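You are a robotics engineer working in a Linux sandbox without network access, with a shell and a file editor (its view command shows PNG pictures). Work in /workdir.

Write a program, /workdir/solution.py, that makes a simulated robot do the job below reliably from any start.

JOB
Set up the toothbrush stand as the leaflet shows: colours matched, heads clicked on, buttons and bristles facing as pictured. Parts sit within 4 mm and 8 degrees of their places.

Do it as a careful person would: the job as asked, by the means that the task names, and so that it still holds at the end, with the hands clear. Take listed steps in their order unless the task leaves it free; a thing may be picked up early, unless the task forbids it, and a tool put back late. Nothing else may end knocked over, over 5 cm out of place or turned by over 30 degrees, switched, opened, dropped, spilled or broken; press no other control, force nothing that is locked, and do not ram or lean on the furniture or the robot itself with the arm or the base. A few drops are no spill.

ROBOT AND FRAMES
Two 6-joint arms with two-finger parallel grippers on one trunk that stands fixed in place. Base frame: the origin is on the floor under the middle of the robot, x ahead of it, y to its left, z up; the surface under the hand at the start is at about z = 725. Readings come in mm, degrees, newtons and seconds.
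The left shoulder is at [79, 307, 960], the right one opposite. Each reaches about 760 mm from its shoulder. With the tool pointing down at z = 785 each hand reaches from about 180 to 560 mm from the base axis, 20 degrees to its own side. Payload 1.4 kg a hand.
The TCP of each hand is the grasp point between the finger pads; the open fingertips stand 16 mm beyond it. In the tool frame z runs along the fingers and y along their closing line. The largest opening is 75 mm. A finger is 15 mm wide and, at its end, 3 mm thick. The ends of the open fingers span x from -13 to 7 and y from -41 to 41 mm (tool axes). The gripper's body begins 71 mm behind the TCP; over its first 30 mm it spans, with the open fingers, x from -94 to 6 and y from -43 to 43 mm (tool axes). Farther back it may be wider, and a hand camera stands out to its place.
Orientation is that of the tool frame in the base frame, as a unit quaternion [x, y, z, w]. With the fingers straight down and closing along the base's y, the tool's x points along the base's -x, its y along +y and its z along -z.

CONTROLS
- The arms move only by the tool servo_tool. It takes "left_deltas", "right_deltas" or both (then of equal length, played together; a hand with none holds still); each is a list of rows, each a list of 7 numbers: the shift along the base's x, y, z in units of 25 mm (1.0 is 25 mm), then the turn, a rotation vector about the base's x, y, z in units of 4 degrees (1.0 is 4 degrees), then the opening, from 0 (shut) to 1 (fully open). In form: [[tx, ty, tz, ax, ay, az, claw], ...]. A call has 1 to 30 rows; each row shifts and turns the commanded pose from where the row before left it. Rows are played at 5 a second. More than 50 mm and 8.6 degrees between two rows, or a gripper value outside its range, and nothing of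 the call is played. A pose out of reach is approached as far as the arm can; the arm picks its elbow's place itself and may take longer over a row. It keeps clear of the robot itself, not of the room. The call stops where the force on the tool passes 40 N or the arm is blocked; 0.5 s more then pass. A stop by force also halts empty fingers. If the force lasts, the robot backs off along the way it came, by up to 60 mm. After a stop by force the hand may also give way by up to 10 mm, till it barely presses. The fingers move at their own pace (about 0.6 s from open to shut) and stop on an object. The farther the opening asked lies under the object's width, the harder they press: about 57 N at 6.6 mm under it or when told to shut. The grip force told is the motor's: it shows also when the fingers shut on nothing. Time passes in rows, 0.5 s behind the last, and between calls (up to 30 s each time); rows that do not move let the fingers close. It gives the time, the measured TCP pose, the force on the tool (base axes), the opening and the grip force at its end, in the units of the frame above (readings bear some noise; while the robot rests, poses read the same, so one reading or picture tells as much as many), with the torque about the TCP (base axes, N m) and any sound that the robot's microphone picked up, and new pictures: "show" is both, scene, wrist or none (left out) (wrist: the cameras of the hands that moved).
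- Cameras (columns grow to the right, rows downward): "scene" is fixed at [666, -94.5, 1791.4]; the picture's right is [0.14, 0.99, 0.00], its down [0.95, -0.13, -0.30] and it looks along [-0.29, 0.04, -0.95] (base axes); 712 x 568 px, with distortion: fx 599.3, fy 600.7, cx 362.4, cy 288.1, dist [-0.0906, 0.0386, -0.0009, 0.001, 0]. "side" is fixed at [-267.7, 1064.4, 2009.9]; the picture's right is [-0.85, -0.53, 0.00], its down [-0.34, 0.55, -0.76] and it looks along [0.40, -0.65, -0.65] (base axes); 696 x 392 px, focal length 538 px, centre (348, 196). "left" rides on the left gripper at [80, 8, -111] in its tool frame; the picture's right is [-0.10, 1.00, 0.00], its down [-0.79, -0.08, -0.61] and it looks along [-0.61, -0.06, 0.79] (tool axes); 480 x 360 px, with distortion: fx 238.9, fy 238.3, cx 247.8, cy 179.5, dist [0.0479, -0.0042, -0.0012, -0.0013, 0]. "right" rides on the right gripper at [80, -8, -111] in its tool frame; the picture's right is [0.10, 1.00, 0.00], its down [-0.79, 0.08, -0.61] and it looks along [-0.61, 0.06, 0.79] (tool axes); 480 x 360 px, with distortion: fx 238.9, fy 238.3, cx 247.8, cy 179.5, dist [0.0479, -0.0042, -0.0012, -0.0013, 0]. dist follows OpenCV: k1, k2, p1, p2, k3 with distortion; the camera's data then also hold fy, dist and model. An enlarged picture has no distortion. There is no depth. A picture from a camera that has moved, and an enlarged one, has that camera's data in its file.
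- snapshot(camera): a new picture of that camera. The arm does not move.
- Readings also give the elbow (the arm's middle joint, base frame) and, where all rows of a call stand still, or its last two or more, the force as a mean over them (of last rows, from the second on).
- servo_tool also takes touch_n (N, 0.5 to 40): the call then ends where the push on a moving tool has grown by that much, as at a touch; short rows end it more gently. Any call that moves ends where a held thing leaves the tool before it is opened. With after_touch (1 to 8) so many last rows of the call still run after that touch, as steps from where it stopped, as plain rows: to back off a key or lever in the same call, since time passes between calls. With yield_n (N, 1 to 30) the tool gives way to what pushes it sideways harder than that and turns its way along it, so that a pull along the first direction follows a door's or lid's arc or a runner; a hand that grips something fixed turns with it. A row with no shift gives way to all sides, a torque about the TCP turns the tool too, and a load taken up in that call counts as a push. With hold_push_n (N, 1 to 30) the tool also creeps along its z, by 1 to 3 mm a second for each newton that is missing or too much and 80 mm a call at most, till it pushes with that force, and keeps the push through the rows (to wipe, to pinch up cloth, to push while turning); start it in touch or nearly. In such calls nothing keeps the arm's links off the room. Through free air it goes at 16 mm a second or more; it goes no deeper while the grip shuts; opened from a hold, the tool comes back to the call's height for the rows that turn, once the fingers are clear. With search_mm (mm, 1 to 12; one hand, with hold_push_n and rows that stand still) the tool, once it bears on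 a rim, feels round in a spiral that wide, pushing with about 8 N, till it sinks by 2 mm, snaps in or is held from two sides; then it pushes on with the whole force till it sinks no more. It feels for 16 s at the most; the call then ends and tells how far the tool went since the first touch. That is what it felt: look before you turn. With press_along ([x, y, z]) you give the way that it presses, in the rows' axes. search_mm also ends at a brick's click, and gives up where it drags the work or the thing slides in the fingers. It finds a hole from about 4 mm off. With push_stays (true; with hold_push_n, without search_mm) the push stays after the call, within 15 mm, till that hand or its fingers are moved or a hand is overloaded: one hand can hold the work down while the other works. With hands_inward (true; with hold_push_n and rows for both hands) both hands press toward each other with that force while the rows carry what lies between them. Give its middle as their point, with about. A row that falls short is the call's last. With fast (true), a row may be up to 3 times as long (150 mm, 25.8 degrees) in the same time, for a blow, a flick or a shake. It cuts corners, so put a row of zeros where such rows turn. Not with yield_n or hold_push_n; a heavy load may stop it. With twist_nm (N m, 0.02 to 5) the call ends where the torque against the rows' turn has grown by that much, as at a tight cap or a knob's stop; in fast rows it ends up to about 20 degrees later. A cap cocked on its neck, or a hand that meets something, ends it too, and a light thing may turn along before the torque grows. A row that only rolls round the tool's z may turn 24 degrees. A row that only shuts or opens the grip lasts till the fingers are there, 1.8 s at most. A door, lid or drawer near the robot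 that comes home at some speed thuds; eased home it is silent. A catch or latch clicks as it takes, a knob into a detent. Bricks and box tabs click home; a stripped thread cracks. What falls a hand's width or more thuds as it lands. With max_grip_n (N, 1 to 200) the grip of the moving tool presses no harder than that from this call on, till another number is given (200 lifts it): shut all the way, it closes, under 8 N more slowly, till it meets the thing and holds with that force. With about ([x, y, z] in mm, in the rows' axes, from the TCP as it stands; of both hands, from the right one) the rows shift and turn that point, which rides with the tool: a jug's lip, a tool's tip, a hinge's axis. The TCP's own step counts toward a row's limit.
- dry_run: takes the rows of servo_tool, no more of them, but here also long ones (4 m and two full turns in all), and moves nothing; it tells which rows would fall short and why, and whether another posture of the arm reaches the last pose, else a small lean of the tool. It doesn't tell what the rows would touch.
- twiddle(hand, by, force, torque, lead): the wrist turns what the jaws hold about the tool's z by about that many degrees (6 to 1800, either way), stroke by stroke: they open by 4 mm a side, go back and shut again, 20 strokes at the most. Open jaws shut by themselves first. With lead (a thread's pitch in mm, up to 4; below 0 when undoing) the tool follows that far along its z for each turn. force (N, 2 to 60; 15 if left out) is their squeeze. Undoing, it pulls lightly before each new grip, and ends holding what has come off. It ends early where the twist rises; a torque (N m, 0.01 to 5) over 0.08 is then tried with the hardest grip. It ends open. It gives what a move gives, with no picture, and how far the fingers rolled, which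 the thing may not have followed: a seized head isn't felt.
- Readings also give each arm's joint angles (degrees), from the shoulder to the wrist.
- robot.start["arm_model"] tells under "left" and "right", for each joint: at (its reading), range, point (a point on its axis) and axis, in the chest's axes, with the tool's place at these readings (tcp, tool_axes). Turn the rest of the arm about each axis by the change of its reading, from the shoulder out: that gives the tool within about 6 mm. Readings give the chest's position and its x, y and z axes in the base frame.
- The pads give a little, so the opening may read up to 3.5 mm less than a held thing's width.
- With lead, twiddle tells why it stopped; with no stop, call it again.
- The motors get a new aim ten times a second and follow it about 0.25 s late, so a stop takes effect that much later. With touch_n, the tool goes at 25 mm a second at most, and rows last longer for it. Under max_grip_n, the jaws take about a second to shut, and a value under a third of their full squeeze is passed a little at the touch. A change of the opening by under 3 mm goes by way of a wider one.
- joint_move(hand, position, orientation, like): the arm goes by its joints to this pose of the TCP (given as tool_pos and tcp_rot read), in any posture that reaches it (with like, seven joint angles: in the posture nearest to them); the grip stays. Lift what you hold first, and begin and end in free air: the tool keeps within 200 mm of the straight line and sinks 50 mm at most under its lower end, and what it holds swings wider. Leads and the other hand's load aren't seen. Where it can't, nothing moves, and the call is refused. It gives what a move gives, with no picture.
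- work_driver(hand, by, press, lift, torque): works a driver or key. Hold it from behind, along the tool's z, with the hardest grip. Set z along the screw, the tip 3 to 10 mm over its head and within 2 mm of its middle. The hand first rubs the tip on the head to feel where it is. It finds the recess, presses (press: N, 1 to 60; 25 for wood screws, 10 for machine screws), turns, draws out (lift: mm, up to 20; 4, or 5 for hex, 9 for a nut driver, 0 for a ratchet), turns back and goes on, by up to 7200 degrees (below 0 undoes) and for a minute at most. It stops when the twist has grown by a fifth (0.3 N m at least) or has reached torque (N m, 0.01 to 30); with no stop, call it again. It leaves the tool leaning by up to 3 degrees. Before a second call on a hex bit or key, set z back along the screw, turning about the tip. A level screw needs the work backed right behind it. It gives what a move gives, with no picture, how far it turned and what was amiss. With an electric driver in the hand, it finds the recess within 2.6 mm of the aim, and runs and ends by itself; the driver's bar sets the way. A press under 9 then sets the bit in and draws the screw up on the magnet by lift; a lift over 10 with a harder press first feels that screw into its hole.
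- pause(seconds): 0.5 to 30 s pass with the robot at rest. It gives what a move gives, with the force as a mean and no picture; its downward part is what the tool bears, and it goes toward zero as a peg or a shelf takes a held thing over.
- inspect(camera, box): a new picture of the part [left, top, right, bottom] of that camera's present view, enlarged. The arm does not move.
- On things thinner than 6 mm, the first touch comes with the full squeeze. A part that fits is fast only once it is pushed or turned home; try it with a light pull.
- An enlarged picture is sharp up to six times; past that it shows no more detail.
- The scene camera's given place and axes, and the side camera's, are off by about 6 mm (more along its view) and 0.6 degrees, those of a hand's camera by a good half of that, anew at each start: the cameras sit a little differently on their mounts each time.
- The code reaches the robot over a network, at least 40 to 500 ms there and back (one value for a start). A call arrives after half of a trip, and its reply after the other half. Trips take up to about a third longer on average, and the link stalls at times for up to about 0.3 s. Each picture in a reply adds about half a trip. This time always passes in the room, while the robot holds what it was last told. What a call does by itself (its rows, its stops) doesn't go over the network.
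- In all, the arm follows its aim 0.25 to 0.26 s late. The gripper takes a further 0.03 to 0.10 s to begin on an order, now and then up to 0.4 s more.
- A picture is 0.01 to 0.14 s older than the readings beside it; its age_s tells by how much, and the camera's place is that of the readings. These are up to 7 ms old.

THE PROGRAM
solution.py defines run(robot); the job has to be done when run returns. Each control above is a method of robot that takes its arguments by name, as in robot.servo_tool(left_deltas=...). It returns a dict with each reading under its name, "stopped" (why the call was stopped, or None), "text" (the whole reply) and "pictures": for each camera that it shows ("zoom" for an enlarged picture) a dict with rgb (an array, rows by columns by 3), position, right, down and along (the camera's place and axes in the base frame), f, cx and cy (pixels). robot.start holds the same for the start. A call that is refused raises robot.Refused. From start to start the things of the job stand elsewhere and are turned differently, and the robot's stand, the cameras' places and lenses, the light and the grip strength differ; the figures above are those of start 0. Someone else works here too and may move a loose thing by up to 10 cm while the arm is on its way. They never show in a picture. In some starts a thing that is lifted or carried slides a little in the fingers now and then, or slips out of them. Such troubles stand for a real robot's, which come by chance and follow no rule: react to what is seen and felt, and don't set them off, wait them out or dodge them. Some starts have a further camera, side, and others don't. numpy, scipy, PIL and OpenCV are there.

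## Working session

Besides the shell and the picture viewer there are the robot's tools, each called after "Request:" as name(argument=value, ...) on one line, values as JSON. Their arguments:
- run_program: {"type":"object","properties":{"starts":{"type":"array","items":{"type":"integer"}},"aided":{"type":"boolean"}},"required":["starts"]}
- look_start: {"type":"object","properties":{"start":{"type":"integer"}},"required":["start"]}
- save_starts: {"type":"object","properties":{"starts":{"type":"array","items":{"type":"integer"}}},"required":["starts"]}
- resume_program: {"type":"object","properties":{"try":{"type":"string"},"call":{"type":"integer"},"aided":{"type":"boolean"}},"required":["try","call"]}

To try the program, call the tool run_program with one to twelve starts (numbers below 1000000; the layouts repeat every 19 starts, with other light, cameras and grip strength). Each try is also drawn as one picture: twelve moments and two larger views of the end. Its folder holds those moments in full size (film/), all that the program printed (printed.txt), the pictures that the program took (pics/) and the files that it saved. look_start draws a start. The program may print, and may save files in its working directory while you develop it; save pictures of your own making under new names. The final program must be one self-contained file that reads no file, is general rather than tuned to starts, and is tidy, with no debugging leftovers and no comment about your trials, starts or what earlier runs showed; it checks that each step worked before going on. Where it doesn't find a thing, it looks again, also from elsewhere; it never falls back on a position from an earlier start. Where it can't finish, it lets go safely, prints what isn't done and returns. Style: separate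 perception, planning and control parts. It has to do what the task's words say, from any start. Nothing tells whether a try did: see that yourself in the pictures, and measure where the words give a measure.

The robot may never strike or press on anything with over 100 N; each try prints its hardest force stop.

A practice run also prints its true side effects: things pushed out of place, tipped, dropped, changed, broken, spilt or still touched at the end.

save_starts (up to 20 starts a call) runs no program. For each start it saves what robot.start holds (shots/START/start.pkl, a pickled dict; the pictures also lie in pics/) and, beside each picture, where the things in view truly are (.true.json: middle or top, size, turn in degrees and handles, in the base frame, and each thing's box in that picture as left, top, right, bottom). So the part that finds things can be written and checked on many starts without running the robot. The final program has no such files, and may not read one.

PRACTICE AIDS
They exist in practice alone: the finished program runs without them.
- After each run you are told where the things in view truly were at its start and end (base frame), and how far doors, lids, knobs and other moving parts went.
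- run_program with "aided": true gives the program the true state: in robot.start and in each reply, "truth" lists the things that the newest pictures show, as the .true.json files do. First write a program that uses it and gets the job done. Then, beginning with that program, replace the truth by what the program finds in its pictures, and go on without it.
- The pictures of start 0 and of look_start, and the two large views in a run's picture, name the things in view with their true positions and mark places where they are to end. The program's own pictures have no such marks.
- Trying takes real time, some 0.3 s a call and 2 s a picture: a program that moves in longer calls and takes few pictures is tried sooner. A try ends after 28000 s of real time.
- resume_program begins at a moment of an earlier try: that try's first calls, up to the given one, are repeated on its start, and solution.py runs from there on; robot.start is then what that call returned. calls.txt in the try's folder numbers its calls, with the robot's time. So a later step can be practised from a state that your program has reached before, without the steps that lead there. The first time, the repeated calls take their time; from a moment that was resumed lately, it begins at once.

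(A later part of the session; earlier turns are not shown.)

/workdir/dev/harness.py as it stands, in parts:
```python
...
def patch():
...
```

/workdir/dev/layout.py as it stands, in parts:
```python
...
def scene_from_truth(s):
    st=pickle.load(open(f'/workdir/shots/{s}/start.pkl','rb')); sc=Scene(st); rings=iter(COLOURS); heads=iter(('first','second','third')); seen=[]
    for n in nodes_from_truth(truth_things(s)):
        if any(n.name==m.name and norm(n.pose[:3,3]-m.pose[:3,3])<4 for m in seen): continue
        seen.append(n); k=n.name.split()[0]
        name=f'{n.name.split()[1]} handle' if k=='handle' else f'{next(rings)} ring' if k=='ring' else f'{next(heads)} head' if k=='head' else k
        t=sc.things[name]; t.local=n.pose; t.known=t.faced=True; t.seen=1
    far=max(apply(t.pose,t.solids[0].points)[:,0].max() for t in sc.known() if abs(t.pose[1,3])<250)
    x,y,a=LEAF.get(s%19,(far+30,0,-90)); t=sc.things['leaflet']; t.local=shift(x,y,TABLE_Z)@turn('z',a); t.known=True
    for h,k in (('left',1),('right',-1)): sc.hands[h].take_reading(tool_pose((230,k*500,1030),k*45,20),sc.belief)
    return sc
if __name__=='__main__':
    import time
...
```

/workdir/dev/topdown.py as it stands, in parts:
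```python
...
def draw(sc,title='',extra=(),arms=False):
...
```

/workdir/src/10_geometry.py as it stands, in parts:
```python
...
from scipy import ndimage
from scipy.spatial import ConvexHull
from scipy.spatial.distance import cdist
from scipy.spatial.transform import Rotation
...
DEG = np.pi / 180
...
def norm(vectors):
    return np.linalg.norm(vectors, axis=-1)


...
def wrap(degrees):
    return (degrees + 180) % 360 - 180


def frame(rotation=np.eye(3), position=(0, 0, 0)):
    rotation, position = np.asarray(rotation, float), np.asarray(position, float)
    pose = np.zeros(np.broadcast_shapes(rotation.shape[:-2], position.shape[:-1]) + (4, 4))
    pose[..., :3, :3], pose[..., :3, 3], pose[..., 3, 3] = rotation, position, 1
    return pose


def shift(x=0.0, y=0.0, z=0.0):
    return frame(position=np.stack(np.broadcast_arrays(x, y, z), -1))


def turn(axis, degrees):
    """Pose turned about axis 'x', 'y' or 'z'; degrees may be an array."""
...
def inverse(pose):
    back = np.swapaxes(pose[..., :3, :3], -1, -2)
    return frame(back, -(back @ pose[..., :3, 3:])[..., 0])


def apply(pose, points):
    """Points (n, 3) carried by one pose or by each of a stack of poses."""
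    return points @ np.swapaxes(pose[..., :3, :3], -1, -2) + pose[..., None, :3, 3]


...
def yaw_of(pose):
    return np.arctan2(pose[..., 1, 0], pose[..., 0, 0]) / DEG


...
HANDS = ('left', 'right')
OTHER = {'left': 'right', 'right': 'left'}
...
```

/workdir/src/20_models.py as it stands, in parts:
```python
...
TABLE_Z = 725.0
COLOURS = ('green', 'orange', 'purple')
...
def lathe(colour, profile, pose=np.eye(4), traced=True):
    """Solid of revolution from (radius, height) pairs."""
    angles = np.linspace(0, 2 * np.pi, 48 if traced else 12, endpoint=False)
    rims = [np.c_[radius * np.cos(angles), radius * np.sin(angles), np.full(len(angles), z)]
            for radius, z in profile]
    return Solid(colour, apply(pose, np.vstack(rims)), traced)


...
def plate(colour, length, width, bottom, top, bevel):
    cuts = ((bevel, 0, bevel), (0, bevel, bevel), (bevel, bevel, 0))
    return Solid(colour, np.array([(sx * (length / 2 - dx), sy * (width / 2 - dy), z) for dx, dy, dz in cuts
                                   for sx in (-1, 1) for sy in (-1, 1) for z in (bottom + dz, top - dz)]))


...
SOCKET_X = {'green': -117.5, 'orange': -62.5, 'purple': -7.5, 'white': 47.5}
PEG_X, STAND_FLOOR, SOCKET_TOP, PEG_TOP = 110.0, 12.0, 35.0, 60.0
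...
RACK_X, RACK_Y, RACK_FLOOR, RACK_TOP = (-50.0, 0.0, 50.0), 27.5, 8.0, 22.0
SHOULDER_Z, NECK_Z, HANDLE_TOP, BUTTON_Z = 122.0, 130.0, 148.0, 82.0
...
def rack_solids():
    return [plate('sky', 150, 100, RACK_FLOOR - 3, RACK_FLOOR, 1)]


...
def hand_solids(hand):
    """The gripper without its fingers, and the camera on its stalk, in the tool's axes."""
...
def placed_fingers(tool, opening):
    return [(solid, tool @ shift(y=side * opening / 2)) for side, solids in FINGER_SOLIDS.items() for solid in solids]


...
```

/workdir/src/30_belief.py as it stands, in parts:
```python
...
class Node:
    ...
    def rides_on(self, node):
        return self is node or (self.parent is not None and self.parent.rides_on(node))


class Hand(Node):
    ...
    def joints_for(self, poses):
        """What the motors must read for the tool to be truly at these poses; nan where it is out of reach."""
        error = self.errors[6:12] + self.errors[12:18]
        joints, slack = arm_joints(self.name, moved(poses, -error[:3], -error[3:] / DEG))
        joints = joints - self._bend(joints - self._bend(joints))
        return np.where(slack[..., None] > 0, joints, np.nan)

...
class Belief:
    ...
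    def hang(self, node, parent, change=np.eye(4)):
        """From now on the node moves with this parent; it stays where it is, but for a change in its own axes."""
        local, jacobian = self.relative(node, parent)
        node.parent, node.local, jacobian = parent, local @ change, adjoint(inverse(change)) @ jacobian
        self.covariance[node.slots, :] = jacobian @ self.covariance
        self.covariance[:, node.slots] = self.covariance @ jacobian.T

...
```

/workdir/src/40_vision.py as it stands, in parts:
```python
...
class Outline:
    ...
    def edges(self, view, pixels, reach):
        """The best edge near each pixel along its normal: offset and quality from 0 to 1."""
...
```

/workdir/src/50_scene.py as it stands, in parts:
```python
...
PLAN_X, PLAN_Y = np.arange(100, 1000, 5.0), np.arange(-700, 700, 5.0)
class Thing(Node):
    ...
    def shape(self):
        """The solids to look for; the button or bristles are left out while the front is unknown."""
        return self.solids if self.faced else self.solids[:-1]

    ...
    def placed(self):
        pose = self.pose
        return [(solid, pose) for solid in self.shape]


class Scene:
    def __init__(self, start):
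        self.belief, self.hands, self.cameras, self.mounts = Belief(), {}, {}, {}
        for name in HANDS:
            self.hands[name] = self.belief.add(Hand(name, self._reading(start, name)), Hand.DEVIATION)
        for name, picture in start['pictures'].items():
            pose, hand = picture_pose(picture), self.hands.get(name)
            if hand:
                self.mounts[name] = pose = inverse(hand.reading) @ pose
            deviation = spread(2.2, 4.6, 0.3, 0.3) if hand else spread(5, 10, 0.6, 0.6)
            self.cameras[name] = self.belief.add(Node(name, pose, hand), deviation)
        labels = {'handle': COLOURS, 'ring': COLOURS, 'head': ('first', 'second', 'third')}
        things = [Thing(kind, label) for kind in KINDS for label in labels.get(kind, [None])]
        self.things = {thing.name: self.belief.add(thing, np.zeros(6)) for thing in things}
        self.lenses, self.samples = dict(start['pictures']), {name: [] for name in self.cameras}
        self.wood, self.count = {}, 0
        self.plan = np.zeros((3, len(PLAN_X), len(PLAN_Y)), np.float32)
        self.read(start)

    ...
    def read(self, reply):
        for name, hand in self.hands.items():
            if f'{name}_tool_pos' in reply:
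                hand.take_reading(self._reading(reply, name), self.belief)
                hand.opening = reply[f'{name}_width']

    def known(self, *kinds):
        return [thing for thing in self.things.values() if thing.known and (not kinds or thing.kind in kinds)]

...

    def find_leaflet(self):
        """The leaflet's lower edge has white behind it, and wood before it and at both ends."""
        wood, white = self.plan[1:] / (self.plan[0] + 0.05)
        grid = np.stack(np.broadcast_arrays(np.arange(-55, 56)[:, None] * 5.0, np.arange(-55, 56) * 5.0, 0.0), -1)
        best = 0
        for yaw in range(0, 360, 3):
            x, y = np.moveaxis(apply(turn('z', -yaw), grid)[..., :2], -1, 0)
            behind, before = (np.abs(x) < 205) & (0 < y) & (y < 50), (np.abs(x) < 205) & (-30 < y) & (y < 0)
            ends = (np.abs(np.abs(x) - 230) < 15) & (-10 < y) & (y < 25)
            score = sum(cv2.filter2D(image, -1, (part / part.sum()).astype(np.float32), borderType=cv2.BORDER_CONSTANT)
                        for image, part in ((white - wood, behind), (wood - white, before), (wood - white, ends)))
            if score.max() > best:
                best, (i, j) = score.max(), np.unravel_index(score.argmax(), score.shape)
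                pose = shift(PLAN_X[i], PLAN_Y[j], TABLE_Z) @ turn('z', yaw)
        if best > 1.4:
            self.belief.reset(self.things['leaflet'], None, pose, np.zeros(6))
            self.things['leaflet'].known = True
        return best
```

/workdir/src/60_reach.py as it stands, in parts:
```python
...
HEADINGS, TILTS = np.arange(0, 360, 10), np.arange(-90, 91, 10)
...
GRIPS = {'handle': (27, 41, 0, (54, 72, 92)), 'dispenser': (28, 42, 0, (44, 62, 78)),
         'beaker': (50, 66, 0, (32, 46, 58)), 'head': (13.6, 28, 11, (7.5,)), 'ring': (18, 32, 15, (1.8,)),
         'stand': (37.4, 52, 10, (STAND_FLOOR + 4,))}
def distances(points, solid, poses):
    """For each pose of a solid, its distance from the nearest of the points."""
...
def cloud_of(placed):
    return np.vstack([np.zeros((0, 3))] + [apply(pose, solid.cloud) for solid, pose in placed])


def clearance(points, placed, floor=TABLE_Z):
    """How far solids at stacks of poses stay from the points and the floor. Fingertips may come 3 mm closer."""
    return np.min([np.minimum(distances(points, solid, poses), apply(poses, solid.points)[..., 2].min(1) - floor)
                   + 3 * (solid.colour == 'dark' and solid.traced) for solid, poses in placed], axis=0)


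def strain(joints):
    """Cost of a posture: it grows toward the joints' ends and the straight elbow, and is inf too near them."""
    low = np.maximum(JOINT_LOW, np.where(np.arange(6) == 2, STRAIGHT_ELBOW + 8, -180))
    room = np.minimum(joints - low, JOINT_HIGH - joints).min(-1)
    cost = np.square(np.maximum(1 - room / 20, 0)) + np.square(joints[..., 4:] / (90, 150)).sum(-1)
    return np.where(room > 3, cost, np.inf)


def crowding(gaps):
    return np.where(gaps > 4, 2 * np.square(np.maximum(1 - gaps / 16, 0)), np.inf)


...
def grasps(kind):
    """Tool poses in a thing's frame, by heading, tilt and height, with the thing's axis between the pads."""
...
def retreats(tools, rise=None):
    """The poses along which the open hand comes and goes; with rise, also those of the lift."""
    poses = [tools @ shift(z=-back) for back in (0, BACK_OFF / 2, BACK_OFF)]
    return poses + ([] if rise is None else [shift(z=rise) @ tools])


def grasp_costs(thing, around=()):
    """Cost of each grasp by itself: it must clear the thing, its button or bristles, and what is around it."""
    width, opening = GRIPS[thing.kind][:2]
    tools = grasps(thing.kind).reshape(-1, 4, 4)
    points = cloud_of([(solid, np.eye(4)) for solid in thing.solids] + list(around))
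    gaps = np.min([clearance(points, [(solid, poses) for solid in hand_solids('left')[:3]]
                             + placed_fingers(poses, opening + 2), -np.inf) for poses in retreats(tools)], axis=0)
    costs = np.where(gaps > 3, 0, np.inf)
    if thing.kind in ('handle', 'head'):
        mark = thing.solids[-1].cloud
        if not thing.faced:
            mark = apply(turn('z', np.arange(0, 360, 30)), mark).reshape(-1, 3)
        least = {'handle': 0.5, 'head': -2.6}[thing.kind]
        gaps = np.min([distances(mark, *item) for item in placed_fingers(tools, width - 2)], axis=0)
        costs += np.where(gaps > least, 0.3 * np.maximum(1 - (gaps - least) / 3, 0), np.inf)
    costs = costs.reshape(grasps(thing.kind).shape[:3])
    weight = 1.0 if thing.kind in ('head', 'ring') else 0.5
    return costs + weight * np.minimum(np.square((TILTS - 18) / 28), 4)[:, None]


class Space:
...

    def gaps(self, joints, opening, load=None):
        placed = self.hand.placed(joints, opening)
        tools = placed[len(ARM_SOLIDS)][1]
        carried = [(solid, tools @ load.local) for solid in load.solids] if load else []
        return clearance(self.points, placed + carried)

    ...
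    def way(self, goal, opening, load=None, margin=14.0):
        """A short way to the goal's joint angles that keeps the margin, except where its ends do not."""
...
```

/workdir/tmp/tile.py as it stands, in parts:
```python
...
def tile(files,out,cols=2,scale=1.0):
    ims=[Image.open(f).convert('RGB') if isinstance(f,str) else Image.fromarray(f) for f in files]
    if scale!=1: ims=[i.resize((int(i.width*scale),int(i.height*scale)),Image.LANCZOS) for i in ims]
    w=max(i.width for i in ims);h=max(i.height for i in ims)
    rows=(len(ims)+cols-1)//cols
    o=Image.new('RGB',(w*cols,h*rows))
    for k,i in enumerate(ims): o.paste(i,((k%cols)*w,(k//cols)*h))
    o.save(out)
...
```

View /workdir/tmp/a.png

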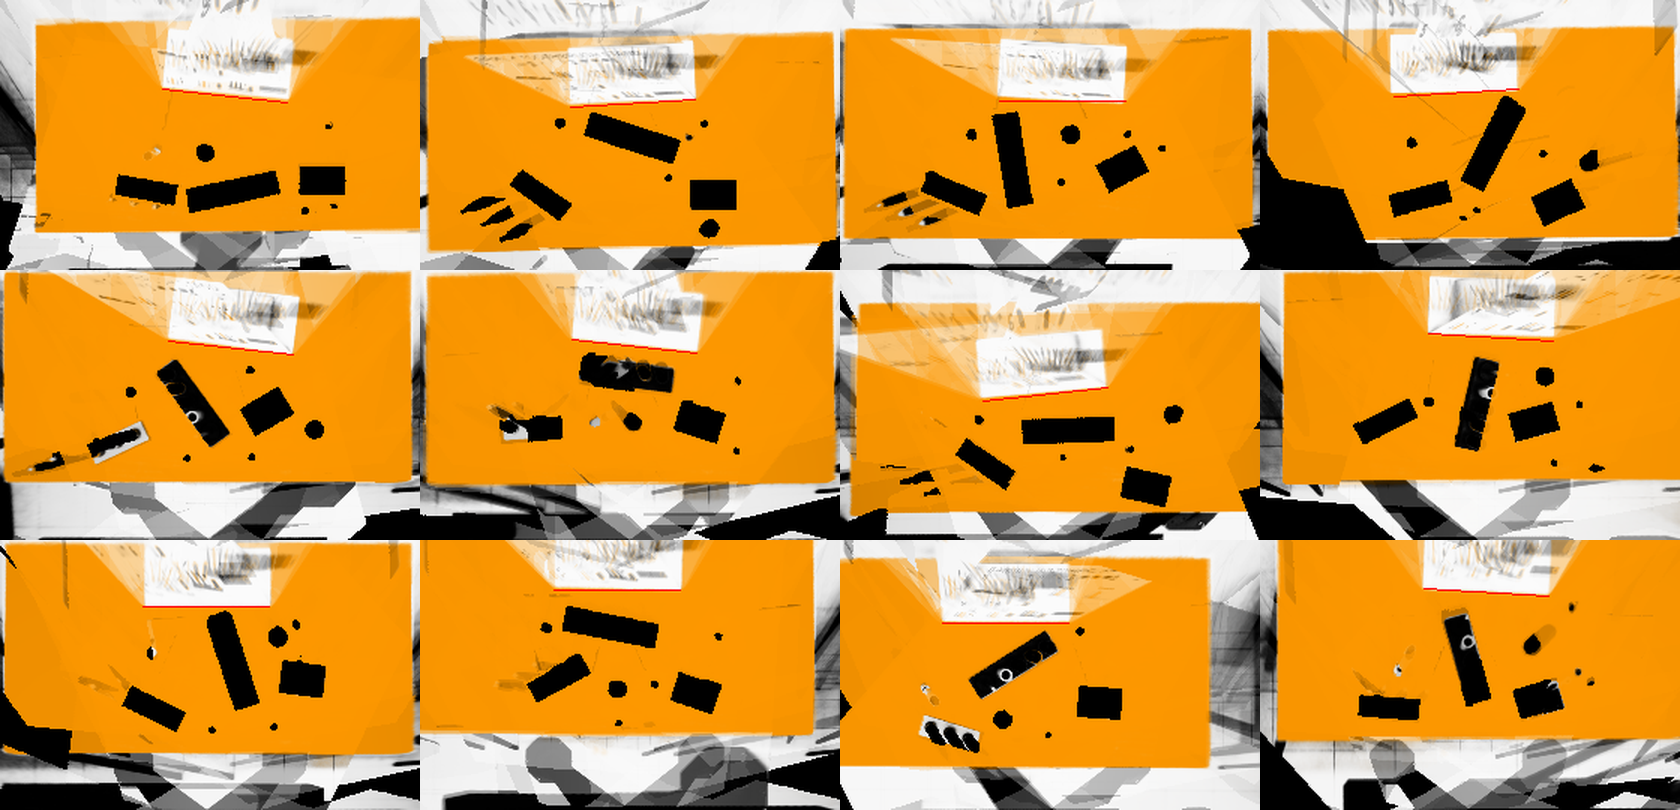

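```bash
cd /workdir; python3 - <<'EOF'
import re
p='src/20_models.py'; s=open(p).read()
s=s.replace("""    return [plate('sky', 150, 100, RACK_FLOOR - 3, RACK_FLOOR, 1)]
""","""    pegs = [lathe('white', [(2.5, RACK_FLOOR), (2.5, RACK_TOP)], shift(x, y), traced=False)
            for x in RACK_X for y in (-RACK_Y, RACK_Y)]
    return [plate('sky', 150, 100, RACK_FLOOR - 3, RACK_FLOOR, 1), *pegs]
""")
open(p,'w').write(s)
p='src/50_scene.py'; s=open(p).read()
s=s.replace("""    def find_leaflet(self):""","""    def find_table(self):
        \"\"\"The table is the hull of the largest wooden patch.\"\"\"
        wood = ndimage.binary_opening(self.plan[1] > 0.7 * (self.plan[0] + 0.05), iterations=3)
        patches, count = ndimage.label(wood)
        if count:
            i, j = np.nonzero(patches == 1 + np.bincount(patches[wood] - 1).argmax())
            self.edges = ConvexHull(np.c_[PLAN_X[i], PLAN_Y[j]]).equations

    def inland(self, points):
        \"\"\"How far points lie inside the table's edges.\"\"\"
        return -(points[..., :2] @ self.edges[:, :2].T + self.edges[:, 2]).max(-1)

    def find_leaflet(self):""")
s=s.replace("self.wood, self.count = {}, 0","self.wood, self.count, self.edges = {}, 0, None")
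open(p,'w').write(s)
p='src/60_reach.py'; s=open(p).read()
a=s.index("def grasp_costs"); b=s.index("    def gaps(self")
s=s[:a]+'''def hand_gaps(points, tools, opening):
    """How far the open hand stays from the points while it comes and goes."""
    return np.min([clearance(points, [(solid, poses) for solid in hand_solids('left')[:3]]
                             + placed_fingers(poses, opening), -np.inf) for poses in retreats(tools)], axis=0)


@functools.cache
def grasp_costs(kind, faced=True):
    """Cost of each grasp by itself: the hand must clear the thing, and the fingers its button or bristles."""
    (width, opening, *_), tools = GRIPS[kind], grasps(kind)
    solids = Thing(kind, 'green').solids
    body = solids[:-1] if kind in ('handle', 'head') else solids
    gaps = hand_gaps(cloud_of([(solid, np.eye(4)) for solid in body]), tools[0].reshape(-1, 4, 4), opening + 2)
    costs = np.where(gaps > 3, 0, np.inf).reshape(tools.shape[1:3]) + np.zeros(tools.shape[:3])
    if kind in ('handle', 'head'):
        least = {'handle': 0.5, 'head': -2.6}[kind]
        gaps = np.min([distances(solids[-1].cloud, *item) for item in
                       placed_fingers(tools.reshape(-1, 4, 4), width - 2)], axis=0).reshape(costs.shape)
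        gaps = gaps if faced else gaps.min(0)
        costs += np.where(gaps > least, 0.3 * np.maximum(1 - (gaps - least) / 3, 0), np.inf)
    weight = 1.0 if kind in ('head', 'ring') else 0.5
    return costs + weight * np.minimum(np.square((TILTS - 18) / 28), 4)[:, None]


def reach_costs(hand, tools, rise):
    """What it takes to reach grasps at these tool poses, to come and go and to lift, if nothing is in the way."""
    return np.maximum(*(strain(hand.joints_for(poses)) for poses in (tools, shift(z=rise) @ tools)))


class Space:
    """The room in which one arm moves: the things and the other arm, but for the given ones."""

    def __init__(self, scene, name, *but):
        self.hand = scene.hands[name]
        self.points = cloud_of([item for node in (*scene.known(), scene.hands[OTHER[name]])
                                if not any(node.rides_on(left_out) for left_out in (self.hand, *but))
                                for item in node.placed()])

'''+s[b:]
open(p,'w').write(s)
p='dev/layout.py'; s=open(p).read()
s=s[:s.index("if __name__")]
s=s.replace("    return sc\n","""    near=min(apply(t.pose,t.solids[0].points)[:,0].min() for t in sc.known())-40
    near={0:230,1:175,2:207,3:207,4:290,5:290,6:190,7:300,8:300,9:357,13:243,14:340}.get(s%19,near)
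    sc.edges=np.array([[-1,0,near],[1,0,-near-700],[0,1,-620],[0,-1,-620.]])
    for t in sc.known('head'): sc.belief.hang(t,sc.things['rack'])
    return sc
""")
open(p,'w').write(s)
EOF
cat > src/62_transfer.py <<'EOF'
# =====================================================================
# Planning, part 2: which hand takes a part how, and where it sets it down.
# =====================================================================

RELAY = 3.0                                 # the cost of setting a part down on the way and taking it anew
LIFT = 26.0                                 # frees a part from its cup or peg


class Place:
    """Where a thing is set down: a pose in a base's frame (None: the room), entered from depth above it."""

    def __init__(self, base, local, depth=0.0):
        self.base, self.local, self.depth = base, local, depth

    @property
    def pose(self):
        return self.local if self.base is None else self.base.pose @ self.local

    def turned(self, yaw):
        return Place(self.base, self.local @ turn('z', yaw), self.depth)


def leaflet_steps(things):
    """The leaflet's steps in their order, each as the seats of its parts."""
    def socket(colour):
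        return Place(things['stand'], shift(SOCKET_X[colour], 0, STAND_FLOOR), SOCKET_TOP - STAND_FLOOR)

    def neck(colour, z):
        return Place(things[f'{colour} handle'], shift(z=z), HANDLE_TOP - z)

    heads = [thing for thing in things.values() if thing.kind == 'head']
    return [{things[f'{colour} handle']: socket(colour) for colour in COLOURS},
            {things[f'{colour} ring']: neck(colour, SHOULDER_Z) for colour in COLOURS},
            {head: neck(colour, NECK_Z) for head, colour in zip(heads, COLOURS)},
            {things['dispenser']: socket('white')},
            {things['beaker']: Place(things['stand'], shift(PEG_X, 0, STAND_FLOOR), PEG_TOP - STAND_FLOOR)}]


def turned_costs(costs):
    """From the costs of grasps on a thing, those on the same thing turned by each of the headings."""
    return np.stack([np.roll(costs, -step, 0) for step in range(len(HEADINGS))])


class Transfer:
    """The ways to bring a part to its seat: at once, or by a free spot on the table."""

    def __init__(self, scene, thing, seat):
        self.scene, self.thing, self.seat = scene, thing, seat
        self.spaces = {name: Space(scene, name, thing, scene.hands[OTHER[name]]) for name in HANDS}
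        self.grasps, self.own = grasps(thing.kind), grasp_costs(thing.kind, thing.faced)
        self.round = thing.kind not in ('handle', 'head')

    def _costs(self, name, place, tools, own=0.0, checked=True):
        """Costs of tool poses in the part's frame while it is at a place."""
        space, tools, rise = self.spaces[name], place.pose @ tools, max(place.depth + 8, LIFT)
        if not checked:
            return own + reach_costs(space.hand, tools, rise)
        return space.costs(tools, GRIPS[self.thing.kind][1], rise, own + np.zeros(tools.shape[:-2]))

    @functools.cached_property
    def _seat_costs(self):
        costs = {name: self._costs(name, self.seat, self.grasps, self.own) for name in HANDS}
        return {name: each.min(0) + np.zeros(each.shape) if self.round else each for name, each in costs.items()}

    def _onward(self, spot, checked):
        """By the yaw at which the part stands on a spot: the cost of bringing it to its seat from there."""
        usable = np.where(np.isfinite(self.own).any(0), 0, np.inf)
        there = {name: self._costs(name, spot, self.grasps, usable, checked) for name in HANDS}
        direct = np.min([(turned_costs(there[name]) + self._seat_costs[name]).min((1, 2, 3)) for name in HANDS], 0)
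        again = np.min([(turned_costs(there[name]) + self.own).min((1, 2, 3)) for name in HANDS], 0)
        return np.minimum(direct, again + 2 * RELAY + min(costs.min() for costs in self._seat_costs.values()))

    def _spots(self):
        """Places on the table with room around them, each with the cost of its narrowness."""
        points = np.array([(x, y, TABLE_Z) for x in range(240, 640, 45) for y in range(-450, 451, 45)])
        radius = self.thing.solids[0].points[:, 0].max()
        room = np.minimum(cdist(points[:, :2], self.spaces['left'].points[::3, :2]).min(1), self.scene.inland(points))
        return [(Place(None, shift(*point)), np.square(max(1 - gap / 90, 0)))
                for point, gap in zip(points, room - radius) if gap > 30]

    def _best(self, tools, sources):
        """Cost, hand, grasp and place, from the costs of taking the part by tool poses turned through the headings."""
        def choice(place, onward, extra, checked=True):
            options = []
            for name, source in sources.items():
                usable = np.where(np.isfinite(source).any(0), 0, np.inf)
                if place is self.seat and not self.round:
                    usable = np.where(np.isfinite(source), 0, np.inf)
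                total = turned_costs(self._costs(name, place, tools, usable, checked)) + source
                total += onward[:, None, None, None] + extra
                step, *index = np.unravel_index(total.argmin(), total.shape)
                options.append((total.min(), name, tools[tuple(index)], place.turned(HEADINGS[step])))
            return min(options, key=lambda option: option[0])

        best = choice(self.seat, np.where(self.round | (HEADINGS == 0), 0, np.inf), 0)
        if best[0] > RELAY + min(source.min() for source in sources.values()) + 0.6:
            spots = [(choice(spot, self._onward(spot, False), RELAY + narrow, False)[0], spot, narrow)
                     for spot, narrow in self._spots()]
            for hope, spot, narrow in sorted(spots, key=lambda item: item[0])[:12]:
                if hope < best[0] - 0.3:
                    best = min(best, choice(spot, self._onward(spot, True), RELAY + narrow), key=lambda item: item[0])
        return best

    def sources(self):
        here = Place(None, self.thing.pose)
        return {name: self._costs(name, here, self.grasps, self.own) for name in HANDS}

    def taking(self):
        """For a part at rest: cost, hand, and the tool's pose in the part's frame."""
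        return self._best(self.grasps, self.sources())[:3]

    def setting(self):
        """For a part in the hand: cost and place."""
        tools = turn('z', HEADINGS)[:, None, None] @ inverse(self.thing.local)
        cost, _, _, place = self._best(tools, {self.thing.parent.name: np.where(HEADINGS == 0, 0, np.inf)[:, None, None]})
        return cost, place
EOF
cat > dev/feas.py <<'EOF'
from layout import *
import time
def describe(g):
    y=g[:3,1]; hd=np.arctan2(y[1],y[0])/DEG-90; z=(turn('z',-hd)@g)[:3,2]; return f"t{np.arctan2(z[0],-z[2])/DEG:.0f}"
def simulate(sc):
    out=[]; total=0
    for step in leaflet_steps(sc.things):
        for t,seat in step.items():
            txt=''
            for k in range(3):
                tr=Transfer(sc,t,seat); c,name,g=tr.taking()
                if not np.isfinite(c):
                    txt+='X'+('s' if min(v.min() for v in tr.sources().values())==np.inf else 'd'); total+=20; break
                if k==0: txt+=f'{c:.1f}'; total+=c
                h=sc.hands[name]; t.parent=h; t.local=inverse(g); c2,pl=Transfer(sc,t,seat).setting()
                txt+=name[0].upper()+describe(g)
                t.parent,t.local=pl.base,pl.local
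                if pl.base is not None: break
            if t.parent is not seat.base: t.parent,t.local=seat.base,seat.local
            out.append(txt)
        out.append('|')
    return total,' '.join(out)
if __name__=='__main__':
    for s in map(int,sys.argv[1].split(',')):
        t0=time.time(); r=simulate(scene_from_truth(s)); print(s,f'{r[0]:.0f}',r[1],f'{time.time()-t0:.0f}s',flush=True)
EOF
cd dev; (timeout 560 python3 feas.py 0,2,4,6,8,10,12,14,16,18 > ../tmp/f1.txt 2>&1 & timeout 560 python3 feas.py 1,3,5,7,9,11,13,15,17 > ../tmp/f2.txt 2>&1; wait); cat ../tmp/f1.txt ../tmp/f2.txt | sort -n
```

```text
                                                ~~~~~~~~~~~^^^^^^^^^^^^^^^^^^^^^^^^^
                                                ~~~~~~~~~~~^^^^^^^^^^^^^^^^^^^^^^^^^
                      ~~~~~~~~^^^^^^^^^^^^^^^^^^^^^
                      ~~~~~~~~^^^^^^^^^^^^^^^^^^^^^
             ~~~~~^^^^^^^^^^^^^^^
             ~~~~~^^^^^^^^^^^^^^^
           ~~~~~~^^^^^^^
           ~~~~~~^^^^^^^
    self.grasps, self.own = grasps(thing.kind), grasp_costs(thing.kind, thing.faced)
    self.grasps, self.own = grasps(thing.kind), grasp_costs(thing.kind, thing.faced)
    solids = Thing(kind, 'green').solids
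    solids = Thing(kind, 'green').solids
    solids=solids(label) if label in COLOURS else solids())
    solids=solids(label) if label in COLOURS else solids())
    t0=time.time(); r=simulate(scene_from_truth(s)); print(s,f'{r[0]:.0f}',r[1],f'{time.time()-t0:.0f}s',flush=True)
    t0=time.time(); r=simulate(scene_from_truth(s)); print(s,f'{r[0]:.0f}',r[1],f'{time.time()-t0:.0f}s',flush=True)
    tr=Transfer(sc,t,seat); c,name,g=tr.taking()
    tr=Transfer(sc,t,seat); c,name,g=tr.taking()
  File "/workdir/dev/feas.py", line 11, in simulate
  File "/workdir/dev/feas.py", line 11, in simulate
  File "/workdir/dev/feas.py", line 25, in <module>
  File "/workdir/dev/feas.py", line 25, in <module>
  File "/workdir/src/50_scene.py", line 21, in __init__
  File "/workdir/src/50_scene.py", line 21, in __init__
  File "/workdir/src/60_reach.py", line 78, in grasp_costs
  File "/workdir/src/60_reach.py", line 78, in grasp_costs
  File "/workdir/src/62_transfer.py", line 50, in __init__
  File "/workdir/src/62_transfer.py", line 50, in __init__
Traceback (most recent call last):
Traceback (most recent call last):
TypeError: head_solids() takes 0 positional arguments but 1 was given
TypeError: head_solids() takes 0 positional arguments but 1 was given
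```

```bash
cd /workdir; sed -i "s/solids = Thing(kind, 'green').solids/solids = Thing(kind, COLOURS[0] if kind in ('handle', 'ring') else None).solids/" src/60_reach.py
cd dev; (timeout 560 python3 feas.py 0,2,4,6,8,10,12,14,16,18 > ../tmp/f1.txt 2>&1 & timeout 560 python3 feas.py 1,3,5,7,9,11,13,15,17 > ../tmp/f2.txt 2>&1; wait); cat ../tmp/f1.txt ../tmp/f2.txt | tail -30
```

```text
0 7 0.1Lt20 0.2Lt10 0.1Lt10 | 1.3Rt20 1.3Rt20 1.3Rt20 | 0.7Rt20 0.7Rt20 0.5Rt20 | 0.9Rt50 | 0.2Rt20 | 12s
2 20 0.2Lt20 0.1Lt20 0.1Lt20 | 1.4Lt30 2.0Rt40 1.8Rt30 | 5.1Rt20Lt30 4.6Rt20Lt20 4.4Rt20Lt20 | 0.4Lt40 | 0.1Rt20 | 62s
4 23 0.6Lt40 0.4Lt30 0.2Lt30 | 1.9Lt40 2.7Rt50 1.4Lt30 | 5.5Rt20Lt40 5.2Rt20Lt40 4.5Rt20Lt30 | 0.7Lt40 | 0.0Rt20 | 37s
6 8 0.1Lt20 0.2Lt20 0.3Lt30 | 1.3Rt20 1.3Lt20 1.4Rt10 | 1.0Rt30 0.7Rt20 0.5Rt20 | 1.1Rt50 | 0.2Rt10 | 12s
8 45 1.6Rt30 3.5Lt20Rt20 3.6Lt20Rt30 | 1.2Rt20 2.7Rt50 1.4Rt30 | 1.1Rt20 2.3Rt30 5.6Rt20Lt50 | 2.1Lt70 | Xd | 46s
10 8 0.3Lt10 0.4Lt10 0.3Lt10 | 1.3Rt20 1.3Rt20 1.3Rt10 | 0.6Rt20 0.7Rt20 0.6Rt20 | 1.7Rt40 | 0.0Rt20 | 12s
12 7 0.0Lt20 0.1Lt20 0.1Rt30 | 1.3Lt20 1.5Rt30 1.3Rt20 | 0.9Lt20 1.0Rt30 0.6Rt20 | 0.6Rt40 | 0.2Rt20 | 13s
14 64 0.8Lt30 3.5Lt10Lt30 4.3Lt10Lt40 | 1.2Rt20 Xs 1.9Rt40 | 1.2Rt20 2.7Rt50 5.6Rt20Lt40 | 2.3Lt70 | Xd | 22s
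16 50 1.5Rt60 2.2Lt60 0.4Lt40 | 15.2Rt20Rt20Rt20 3.2Rt50 1.9Rt40 | 12.7Rt20Rt20Rt20 6.5Rt0Rt50 6.3Rt20Rt50 | 0.4Lt40 | 0.0Rt20 | 104s
18 12 0.4Lt10 0.5Lt10 0.5Lt20 | 1.3Rt20 1.3Rt20 1.4Rt30 | 0.8Rt20 0.8Rt20 1.0Rt30 | 2.2Lt50 | 2.3Lt60 | 10s
1 16 0.1Lt30 0.2Lt30 0.2Lt30 | 1.4Lt30 2.0Rt40 1.9Rt30 | 2.3Lt50 4.6Rt20Lt30 1.5Rt40 | 1.5Lt50 | 0.1Rt20 | 24s
3 8 0.1Lt20 0.2Lt20 0.3Lt30 | 1.3Lt20 1.3Lt20 1.3Rt20 | 0.7Rt20 0.7Rt20 0.6Rt20 | 1.9Rt60 | 0.2Rt30 | 14s
5 38 3.7Lt10Rt40 4.0Lt10Rt50 4.2Lt10Lt50 | 1.9Rt40 2.0Rt40 2.6Rt50 | 5.9Rt10Rt40 6.4Rt10Rt50 5.8Rt20Lt50 | 0.8Lt50 | 0.8Lt50 | 61s
7 13 0.2Lt10 0.3Lt20 0.5Lt30 | 1.3Rt20 1.3Rt20 1.4Rt30 | 0.7Rt20 0.9Rt20 1.1Rt30 | 2.5Rt60 | 2.9Rt70 | 7s
9 63 1.1Lt50 1.1Lt50 1.4Lt60 | 2.8Lt50 8.3Rt30Lt50 14.5Lt20Lt20Lt20 | 6.1Rt20Lt50 12.5Rt20Rt20Rt20 12.3Rt20Rt20Rt20 | 2.3Lt70 | 0.7Rt50 | 122s
11 16 0.3Lt10 0.4Lt10 0.4Lt20 | 1.3Rt20 1.5Rt30 1.9Rt40 | 0.8Rt20 1.3Rt30 2.3Rt50 | 2.4Lt60 | 3.1Lt70 | 10s
13 30 3.9Lt20Rt50 0.9Lt40 0.6Lt30 | 2.6Lt50 2.6Rt50 1.5Lt30 | 6.3Rt10Lt50 5.9Rt10Lt40 5.2Rt20Lt40 | 0.4Lt40 | 0.1Lt20 | 73s
15 9 0.0Lt20 0.1Lt20 0.2Lt20 | 1.3Rt20 1.3Rt20 1.3Rt20 | 0.7Rt20 0.6Rt20 0.5Rt20 | 3.1Lt70 | 0.2Rt20 | 12s
17 7 0.0Lt20 0.1Lt20 0.3Lt30 | 1.3Rt20 1.3Rt20 1.3Rt20 | 0.7Rt20 0.8Rt20 0.6Rt20 | 0.8Rt40 | 0.2Rt10 | 14s
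```

```bash
cd /workdir; python3 - <<'EOF'
p='src/10_geometry.py'; s=open(p).read()
s=s.replace("from scipy.spatial import ConvexHull\n","from scipy.sparse.csgraph import dijkstra\nfrom scipy.spatial import ConvexHull, KDTree\n")
open(p,'w').write(s)
p='src/62_transfer.py'; s=open(p).read()
s=s.replace('''    """The ways to bring a part to its seat: at once, or by a free spot on the table."""

    def __init__(self, scene, thing, seat):
        self.scene, self.thing, self.seat = scene, thing, seat
''','''    """The ways to bring a part to its seat: at once, or by a free spot on the table. With no seat the part is
    only put aside, away from the points that are to be kept clear."""

    def __init__(self, scene, thing, seat, keep_clear=np.zeros((0, 3))):
        self.scene, self.thing, self.seat, self.keep_clear = scene, thing, seat, keep_clear
''')
s=s.replace('''        costs = {name: self._costs(name, self.seat, self.grasps, self.own) for name in HANDS}
''','''        if self.seat is None:
            return dict.fromkeys(HANDS, self.own)
        costs = {name: self._costs(name, self.seat, self.grasps, self.own) for name in HANDS}
''')
s=s.replace('''        room = np.minimum(cdist(points[:, :2], self.spaces['left'].points[::3, :2]).min(1), self.scene.inland(points))
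''','''        taken = np.vstack([self.spaces['left'].points, self.keep_clear])
        room = np.minimum(KDTree(taken[:, :2]).query(points[:, :2])[0], self.scene.inland(points))
''')
s=s.replace('''        best = choice(self.seat, np.where(self.round | (HEADINGS == 0), 0, np.inf), 0)
''','''        best = (np.inf, None, None, None)
        if self.seat is not None:
            best = choice(self.seat, np.where(self.round | (HEADINGS == 0), 0, np.inf), 0)
''')
open(p,'w').write(s)
EOF
cat > src/64_stand.py <<'EOF'
# =====================================================================
# Planning, part 3: where the stand should be for the hands to reach its
# seats, and how it is slid there. Table poses are (x, y, yaw).
# =====================================================================

DRAG, HOPELESS = 4.0, 25.0                  # the costs of one slide, and of a part that can't be fitted
STAND_RIM = np.array([(x, y, 0) for x in np.linspace(-152.5, 152.5, 21) for y in np.linspace(-40, 40, 7)
                      if abs(x) > 152 or abs(y) > 39])


def on_table(places):
    return shift(places[..., 0], places[..., 1], TABLE_Z) @ turn('z', places[..., 2])


def sweep(a, b, count):
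    """Poses from table pose a to b, turning the shorter way."""
    change = b - a
    change[..., 2] = wrap(change[..., 2])
    return on_table(a + np.linspace(0, 1, count)[:, None] * change[..., None, :])


def job_costs(scene, seats, open_parts, poses):
    """For each pose of the stand, about what it costs to fit the open parts."""
    stand, total = scene.things['stand'], np.zeros(len(poses))
    fitted = {stand: np.eye(4)}
    few = np.s_[1::2, np.isin(TILTS, (0, 20, 30, 40, 50, 60))]
    for thing, seat in seats.items():
        local = fitted[seat.base] @ seat.local
        if thing in open_parts and thing.known:
            transfer = Transfer(scene, thing, seat)
            tools, own = (local @ transfer.grasps[few]).reshape(-1, 4, 4), transfer.own[few].ravel()
            around = cloud_of([(solid, pose) for each, pose in fitted.items() for solid in each.solids])
            own = own + crowding(hand_gaps(around, tools, GRIPS[thing.kind][1]))
            alive, sources, options = np.isfinite(own), transfer.sources(), []
            easiest = min(HOPELESS / 2, *(costs.min() for costs in sources.values()))
            for name, source in sources.items():
                source = (source.min(0) + np.zeros(source.shape) if transfer.round else source)[few].ravel()[alive]
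                lifted = shift(z=seat.depth + 8) @ poses[:, None] @ tools[alive]
                target = own[alive] + strain(scene.hands[name].joints_for(lifted))
                options.append((target + np.minimum(source, easiest + RELAY + 0.6)).min(1, initial=HOPELESS))
            total += np.min(options, axis=0)
        fitted[thing] = local
    return total


class Slides:
    """A roadmap of stand poses, joined by straight slides over the table."""

    def __init__(self, scene, seats, open_parts):
        self.scene, self.stand = scene, scene.things['stand']
        others = [thing for thing in scene.known() if not thing.rides_on(self.stand)]
        self.loose = [thing for thing in others if thing.kind in GRIPS and thing.parent is None
                      and thing.kind != 'handle']
        grid = np.stack(np.meshgrid(PLAN_X, PLAN_Y, indexing='ij'), -1)
        self.maps = []
        for group in [[thing for thing in others if thing not in self.loose]] + [[thing] for thing in self.loose]:
            points = cloud_of([item for thing in group for item in thing.placed()])
            self.maps.append(KDTree(points[:, :2]).query(grid, distance_upper_bound=60)[0].clip(0, 60))
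        self.maps[0] = np.minimum(self.maps[0], scene.inland(grid))
        self.maps = np.stack(self.maps, -1).astype(np.float32)

        here, random = np.r_[self.stand.pose[:2, 3], yaw_of(self.stand.pose)], np.random.default_rng(0)
        places = np.vstack([random.normal(here, (70, 70, 35), (1500, 3)),
                            random.uniform((260, -250, -180), (620, 250, 180), (3000, 3))])
        places = places[self._room(on_table(places))[:, 0] > 18]
        self.places = np.vstack([here, random.permutation(places)[:300]])
        self.jobs = job_costs(scene, seats, open_parts, on_table(self.places))
        self.jobs += 2 * np.square(np.maximum(1 - self._room(on_table(self.places))[:, 0] / 45, 0))

    def _room(self, poses):
        """How far the stand at these poses is from the fixed things and from each loose part."""
        cells = ((apply(poses, STAND_RIM)[..., :2] - (PLAN_X[0], PLAN_Y[0])) / 5).round().astype(int)
        cells = cells.clip(0, np.array(self.maps.shape[:2]) - 1)
        return self.maps[cells[..., 0], cells[..., 1]].min(-2)

    def _blocked(self, start, goals):
        """For slides from one place to others: whether the fixed things, and each loose part, are in the way."""
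        room = self._room(sweep(self.places[start], self.places[goals], 21))
        return room.min(-2) < np.minimum(room[..., 0, :] - 2, 15).clip(1, None)

    def grasp(self, start, goal, *gone):
        """Cost, hand and the tool's pose in the stand's frame for one slide; the given parts will be gone."""
        poses = sweep(self.places[start], self.places[goal], 9)
        sockets = np.array([x for colour, x in SOCKET_X.items()])
        tools = (shift(sockets)[:, None, None, None] @ grasps('stand')[:, (TILTS >= 0) & (TILTS <= 50)]).reshape(-1, 4, 4)
        own = np.square(tools[:, 0, 3] / 150) + 0.5 * np.square((np.arccos(-tools[:, 2, 2]) / DEG - 15) / 28)
        own += 0.3 * crowding(hand_gaps(cloud_of([
            (solid, inverse(self.stand.pose) @ pose) for thing in self.scene.known() if thing.rides_on(self.stand)
            for solid, pose in thing.placed()]), tools, GRIPS['stand'][1]))
        options = []
        for name, hand in self.scene.hands.items():
            space = Space(self.scene, name, self.stand, self.scene.hands[OTHER[name]], *gone)
            joints = hand.joints_for(poses[:, None] @ tools)
            costs = own + strain(joints).max(0) + np.where(np.abs(np.diff(joints, axis=0)).max((0, 2)) < 60, 0, np.inf)
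            costs[np.argsort(costs)[60:]] = np.inf
            for pose in poses[::2]:
                costs = np.maximum(costs, space.costs(pose @ tools, GRIPS['stand'][1], LIFT, np.where(
                    np.isfinite(costs), own, np.inf)))
            options.append((costs.min(), name, tools[costs.argmin()]))
        return min(options, key=lambda option: option[0])

    def best(self):
        """The slides worth making, each as its start, its goal and the parts that must be put aside first."""
        every = np.arange(len(self.places))
        if self.jobs[0] < self.jobs.min() + DRAG:
            return []
        blocked = np.array([self._blocked(start, every) for start in every])
        change = self.places[:, None] - self.places
        edges = DRAG + norm(change[..., :2]) / 500 + np.square(wrap(change[..., 2]) / 120)
        edges = np.where(blocked[..., 0], np.inf, edges + RELAY * blocked[..., 1:].sum(-1))
        checked = set()
        for _ in range(40):
            costs, before = dijkstra(np.where(np.isfinite(edges), edges, 0), indices=0, return_predecessors=True)
            path = [int((costs + self.jobs).argmin())]
            while path[0]:
                path.insert(0, int(before[path[0]]))
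            slides = [(a, b, [thing for thing, hit in zip(self.loose, blocked[a, b, 1:]) if hit])
                      for a, b in zip(path, path[1:])]
            fresh = [slide for slide in slides if slide[:2] not in checked]
            if not fresh:
                return slides
            for a, b, gone in fresh:
                checked.add((a, b))
                edges[a, b] += max(self.grasp(a, b, *gone)[0] - 1.5, 0)
        return slides

    def swept(self, slides):
        return np.vstack([apply(sweep(self.places[a], self.places[b], 21), STAND_RIM).reshape(-1, 3)
                          for a, b, _ in slides])
EOF
cat > dev/feas2.py <<'EOF'
from feas import *
from topdown import draw
for s in map(int,sys.argv[1].split(',')):
    t0=time.time(); sc=scene_from_truth(s); seats={t:p for st in leaflet_steps(sc.things) for t,p in st.items()}; ims=[draw(sc,s)]
    sl=Slides(sc,seats,list(seats)); t1=time.time(); path=sl.best(); t2=time.time()
    txt=f'{s} n{len(sl.places)} now {sl.jobs[0]:.1f} best {sl.jobs.min():.1f} {t1-t0:.0f}s {t2-t1:.0f}s'
    for a,b,gone in path:
        c,name,g=sl.grasp(a,b,*gone); txt+=f'\n   {sl.places[a].round()} -> {sl.places[b].round()} job {sl.jobs[b]:.1f} {c:.1f} {name} x{g[0,3]:.0f} {describe(g)} {[t.name for t in gone]}'
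    for t in {t for a,b,gone in path for t in gone}:
        c,name,g=Transfer(sc,t,None,sl.swept(path)).taking()
        if not np.isfinite(c): txt+=f'\n   cannot move {t.name}'; continue
        t.parent=sc.hands[name]; t.local=inverse(g); c2,pl=Transfer(sc,t,None,sl.swept(path)).setting(); t.parent,t.local=None,pl.local
    if path:
        sc.things['stand'].local=on_table(sl.places[path[-1][1]]); ims.append(draw(sc,s)); tile(ims,f'/workdir/tmp/sl{s}.png',2)
        r=simulate(sc); txt+=f'\n   {r[0]:.0f} {r[1]}'
    print(txt,flush=True)
EOF
cd dev; rm -f ../tmp/sl*.png; (timeout 570 python3 feas2.py 2,4,8,14,16,18,0,6,10,12 > ../tmp/f1.txt 2>&1 & timeout 570 python3 feas2.py 1,5,9,13,7,11,15,17,3 > ../tmp/f2.txt 2>&1; wait); cat ../tmp/f1.txt ../tmp/f2.txt | tail -70
```

```text
2 n301 now 21.3 best 8.0 11s 18s
   [ 457.  118. -171.] -> [ 304.  -30. -104.] job 8.1 0.3 left x-7 t10 ['green ring']
   7 0.1Lt20 0.2Lt20 0.2Lt20 | 1.3Lt20 1.3Rt20 1.3Rt20 | 1.1Rt20 0.9Rt10 0.8Rt20 | 0.5Lt0 | 0.0Rt20 |
4 n301 now 26.0 best 11.7 11s 18s
   [ 555.   45. -144.] -> [ 430.  -21. -116.] job 14.1 0.3 left x-7 t20 ['green ring']
   11 0.0Lt20 0.0Lt20 0.1Lt20 | 1.3Lt20 2.0Rt40 1.3Lt20 | 2.7Rt50 1.6Rt30 0.8Rt20 | 1.3Lt50 | 0.0Rt20 |
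8 n301 now 78.3 best 13.7 9s 20s
   [593. -84.  18.] -> [536. -50. -87.] job 17.5 0.7 right x-9 t30 []
   12 0.0Lt20 0.2Lt30 0.5Rt40 | 1.5Lt30 2.7Rt50 1.4Rt30 | 1.4Rt40 1.3Rt30 0.8Rt30 | 2.2Lt60 | 0.5Rt40 |
14 n301 now 71.0 best 26.9 10s 21s
   [603.   3.  15.] -> [490. -16. -49.] job 27.0 0.5 right x-63 t20 []
   30 0.1Lt20 0.2Lt10 0.2Lt20 | 1.2Rt20 Xs 1.3Rt20 | 0.6Rt20 0.6Rt20 0.5Rt20 | 4.5Lt30Rt50 | 0.3Rt30 |
16 n301 now 42.4 best 8.4 9s 19s
   [ 594.  -16. -178.] -> [534. -31. -60.] job 11.3 0.7 right x50 t30 ['dispenser']
   12 0.2Lt10 0.4Lt20 0.8Lt30 | 1.3Lt20 1.4Rt30 1.4Rt30 | 0.8Rt30 0.8Rt30 0.8Rt30 | 3.8Lt80 | 0.5Rt30 |
18 n301 now 15.9 best 7.3 13s 23s
   [491.   9.   5.] -> [396.  63. -34.] job 7.3 0.2 left x-8 t20 []
   7 0.2Lt10 0.3Lt10 0.2Lt10 | 1.2Rt20 1.3Rt20 1.4Rt30 | 0.7Rt20 0.6Rt20 0.5Rt20 | 0.3Lt0 | 0.1Rt20 |
0 n301 now 8.3 best 7.5 13s 0s
6 n301 now 9.0 best 7.8 14s 0s
10 n301 now 9.1 best 7.6 15s 0s
12 n301 now 8.6 best 7.3 14s 0s
1 n301 now 21.7 best 9.5 12s 19s
   [ 557.   -4. -109.] -> [425.  31. -59.] job 11.1 0.4 right x48 t20 []
   9 0.2Lt10 0.4Lt10 0.3Lt10 | 1.3Lt20 1.3Rt20 1.2Rt20 | 1.0Rt20 0.7Rt20 0.5Rt20 | 2.1Lt40 | 0.1Rt10 |
5 n301 now 40.7 best 8.0 11s 20s
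   [647.   9.  82.] -> [466.  50. -22.] job 11.1 1.9 right x-68 t50 ['beaker']
   12 0.2Lt10 0.3Lt10 0.3Lt10 | 1.3Rt20 1.4Rt20 1.4Rt30 | 0.7Rt20 0.7Rt20 0.9Rt30 | 3.0Rt60 | 1.4Rt30 |
9 n301 now 47.9 best 13.0 11s 116s
   [ 698.   47. -101.] -> [ 700.  -34. -102.] job 73.3 inf left x-117 t0 []
   [ 700.  -34. -102.] -> [551. -93. -50.] job 15.0 inf left x-117 t0 ['beaker', 'green ring']
   16 0.0Lt20 0.2Lt30 1.3Rt60 | 1.3Rt20 1.5Rt30 1.3Rt20 | 0.6Rt20 0.8Rt20 0.8Rt30 | 4.9Lt40Rt50 | 3.9Lt20Rt30 |
13 n301 now 34.1 best 12.3 14s 22s
   [584. 122. 122.] -> [459.  82.   2.] job 12.5 0.5 left x47 t10 ['beaker', 'green ring']
   10 0.5Lt10 0.6Lt10 0.5Lt10 | 1.3Rt20 2.6Rt50 1.5Rt30 | 0.8Rt20 0.8Rt20 1.0Rt30 | 0.3Lt10 | 0.1Lt20 |
7 n301 now 37.6 best 8.7 12s 19s
   [548. -15. -13.] -> [484.  -3. -34.] job 8.7 0.2 right x-8 t20 []
   8 0.1Lt20 0.2Lt20 0.1Lt20 | 1.3Rt20 1.3Rt20 1.3Rt20 | 0.6Rt20 0.7Rt20 0.5Rt20 | 2.1Rt60 | 0.2Rt30 |
11 n301 now 43.6 best 9.9 11s 16s
   [529.  80.   7.] -> [458.  80.  -2.] job 9.9 0.2 left x-8 t20 []
   8 0.3Lt10 0.4Lt10 0.3Lt10 | 1.3Rt20 1.5Rt30 1.4Rt30 | 0.8Rt20 0.7Rt20 1.0Rt30 | 0.3Lt10 | 0.1Lt30 |
15 n301 now 10.1 best 9.0 8s 0s
17 n301 now 7.6 best 7.3 10s 0s
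3 n301 now 9.2 best 7.8 11s 0s
```

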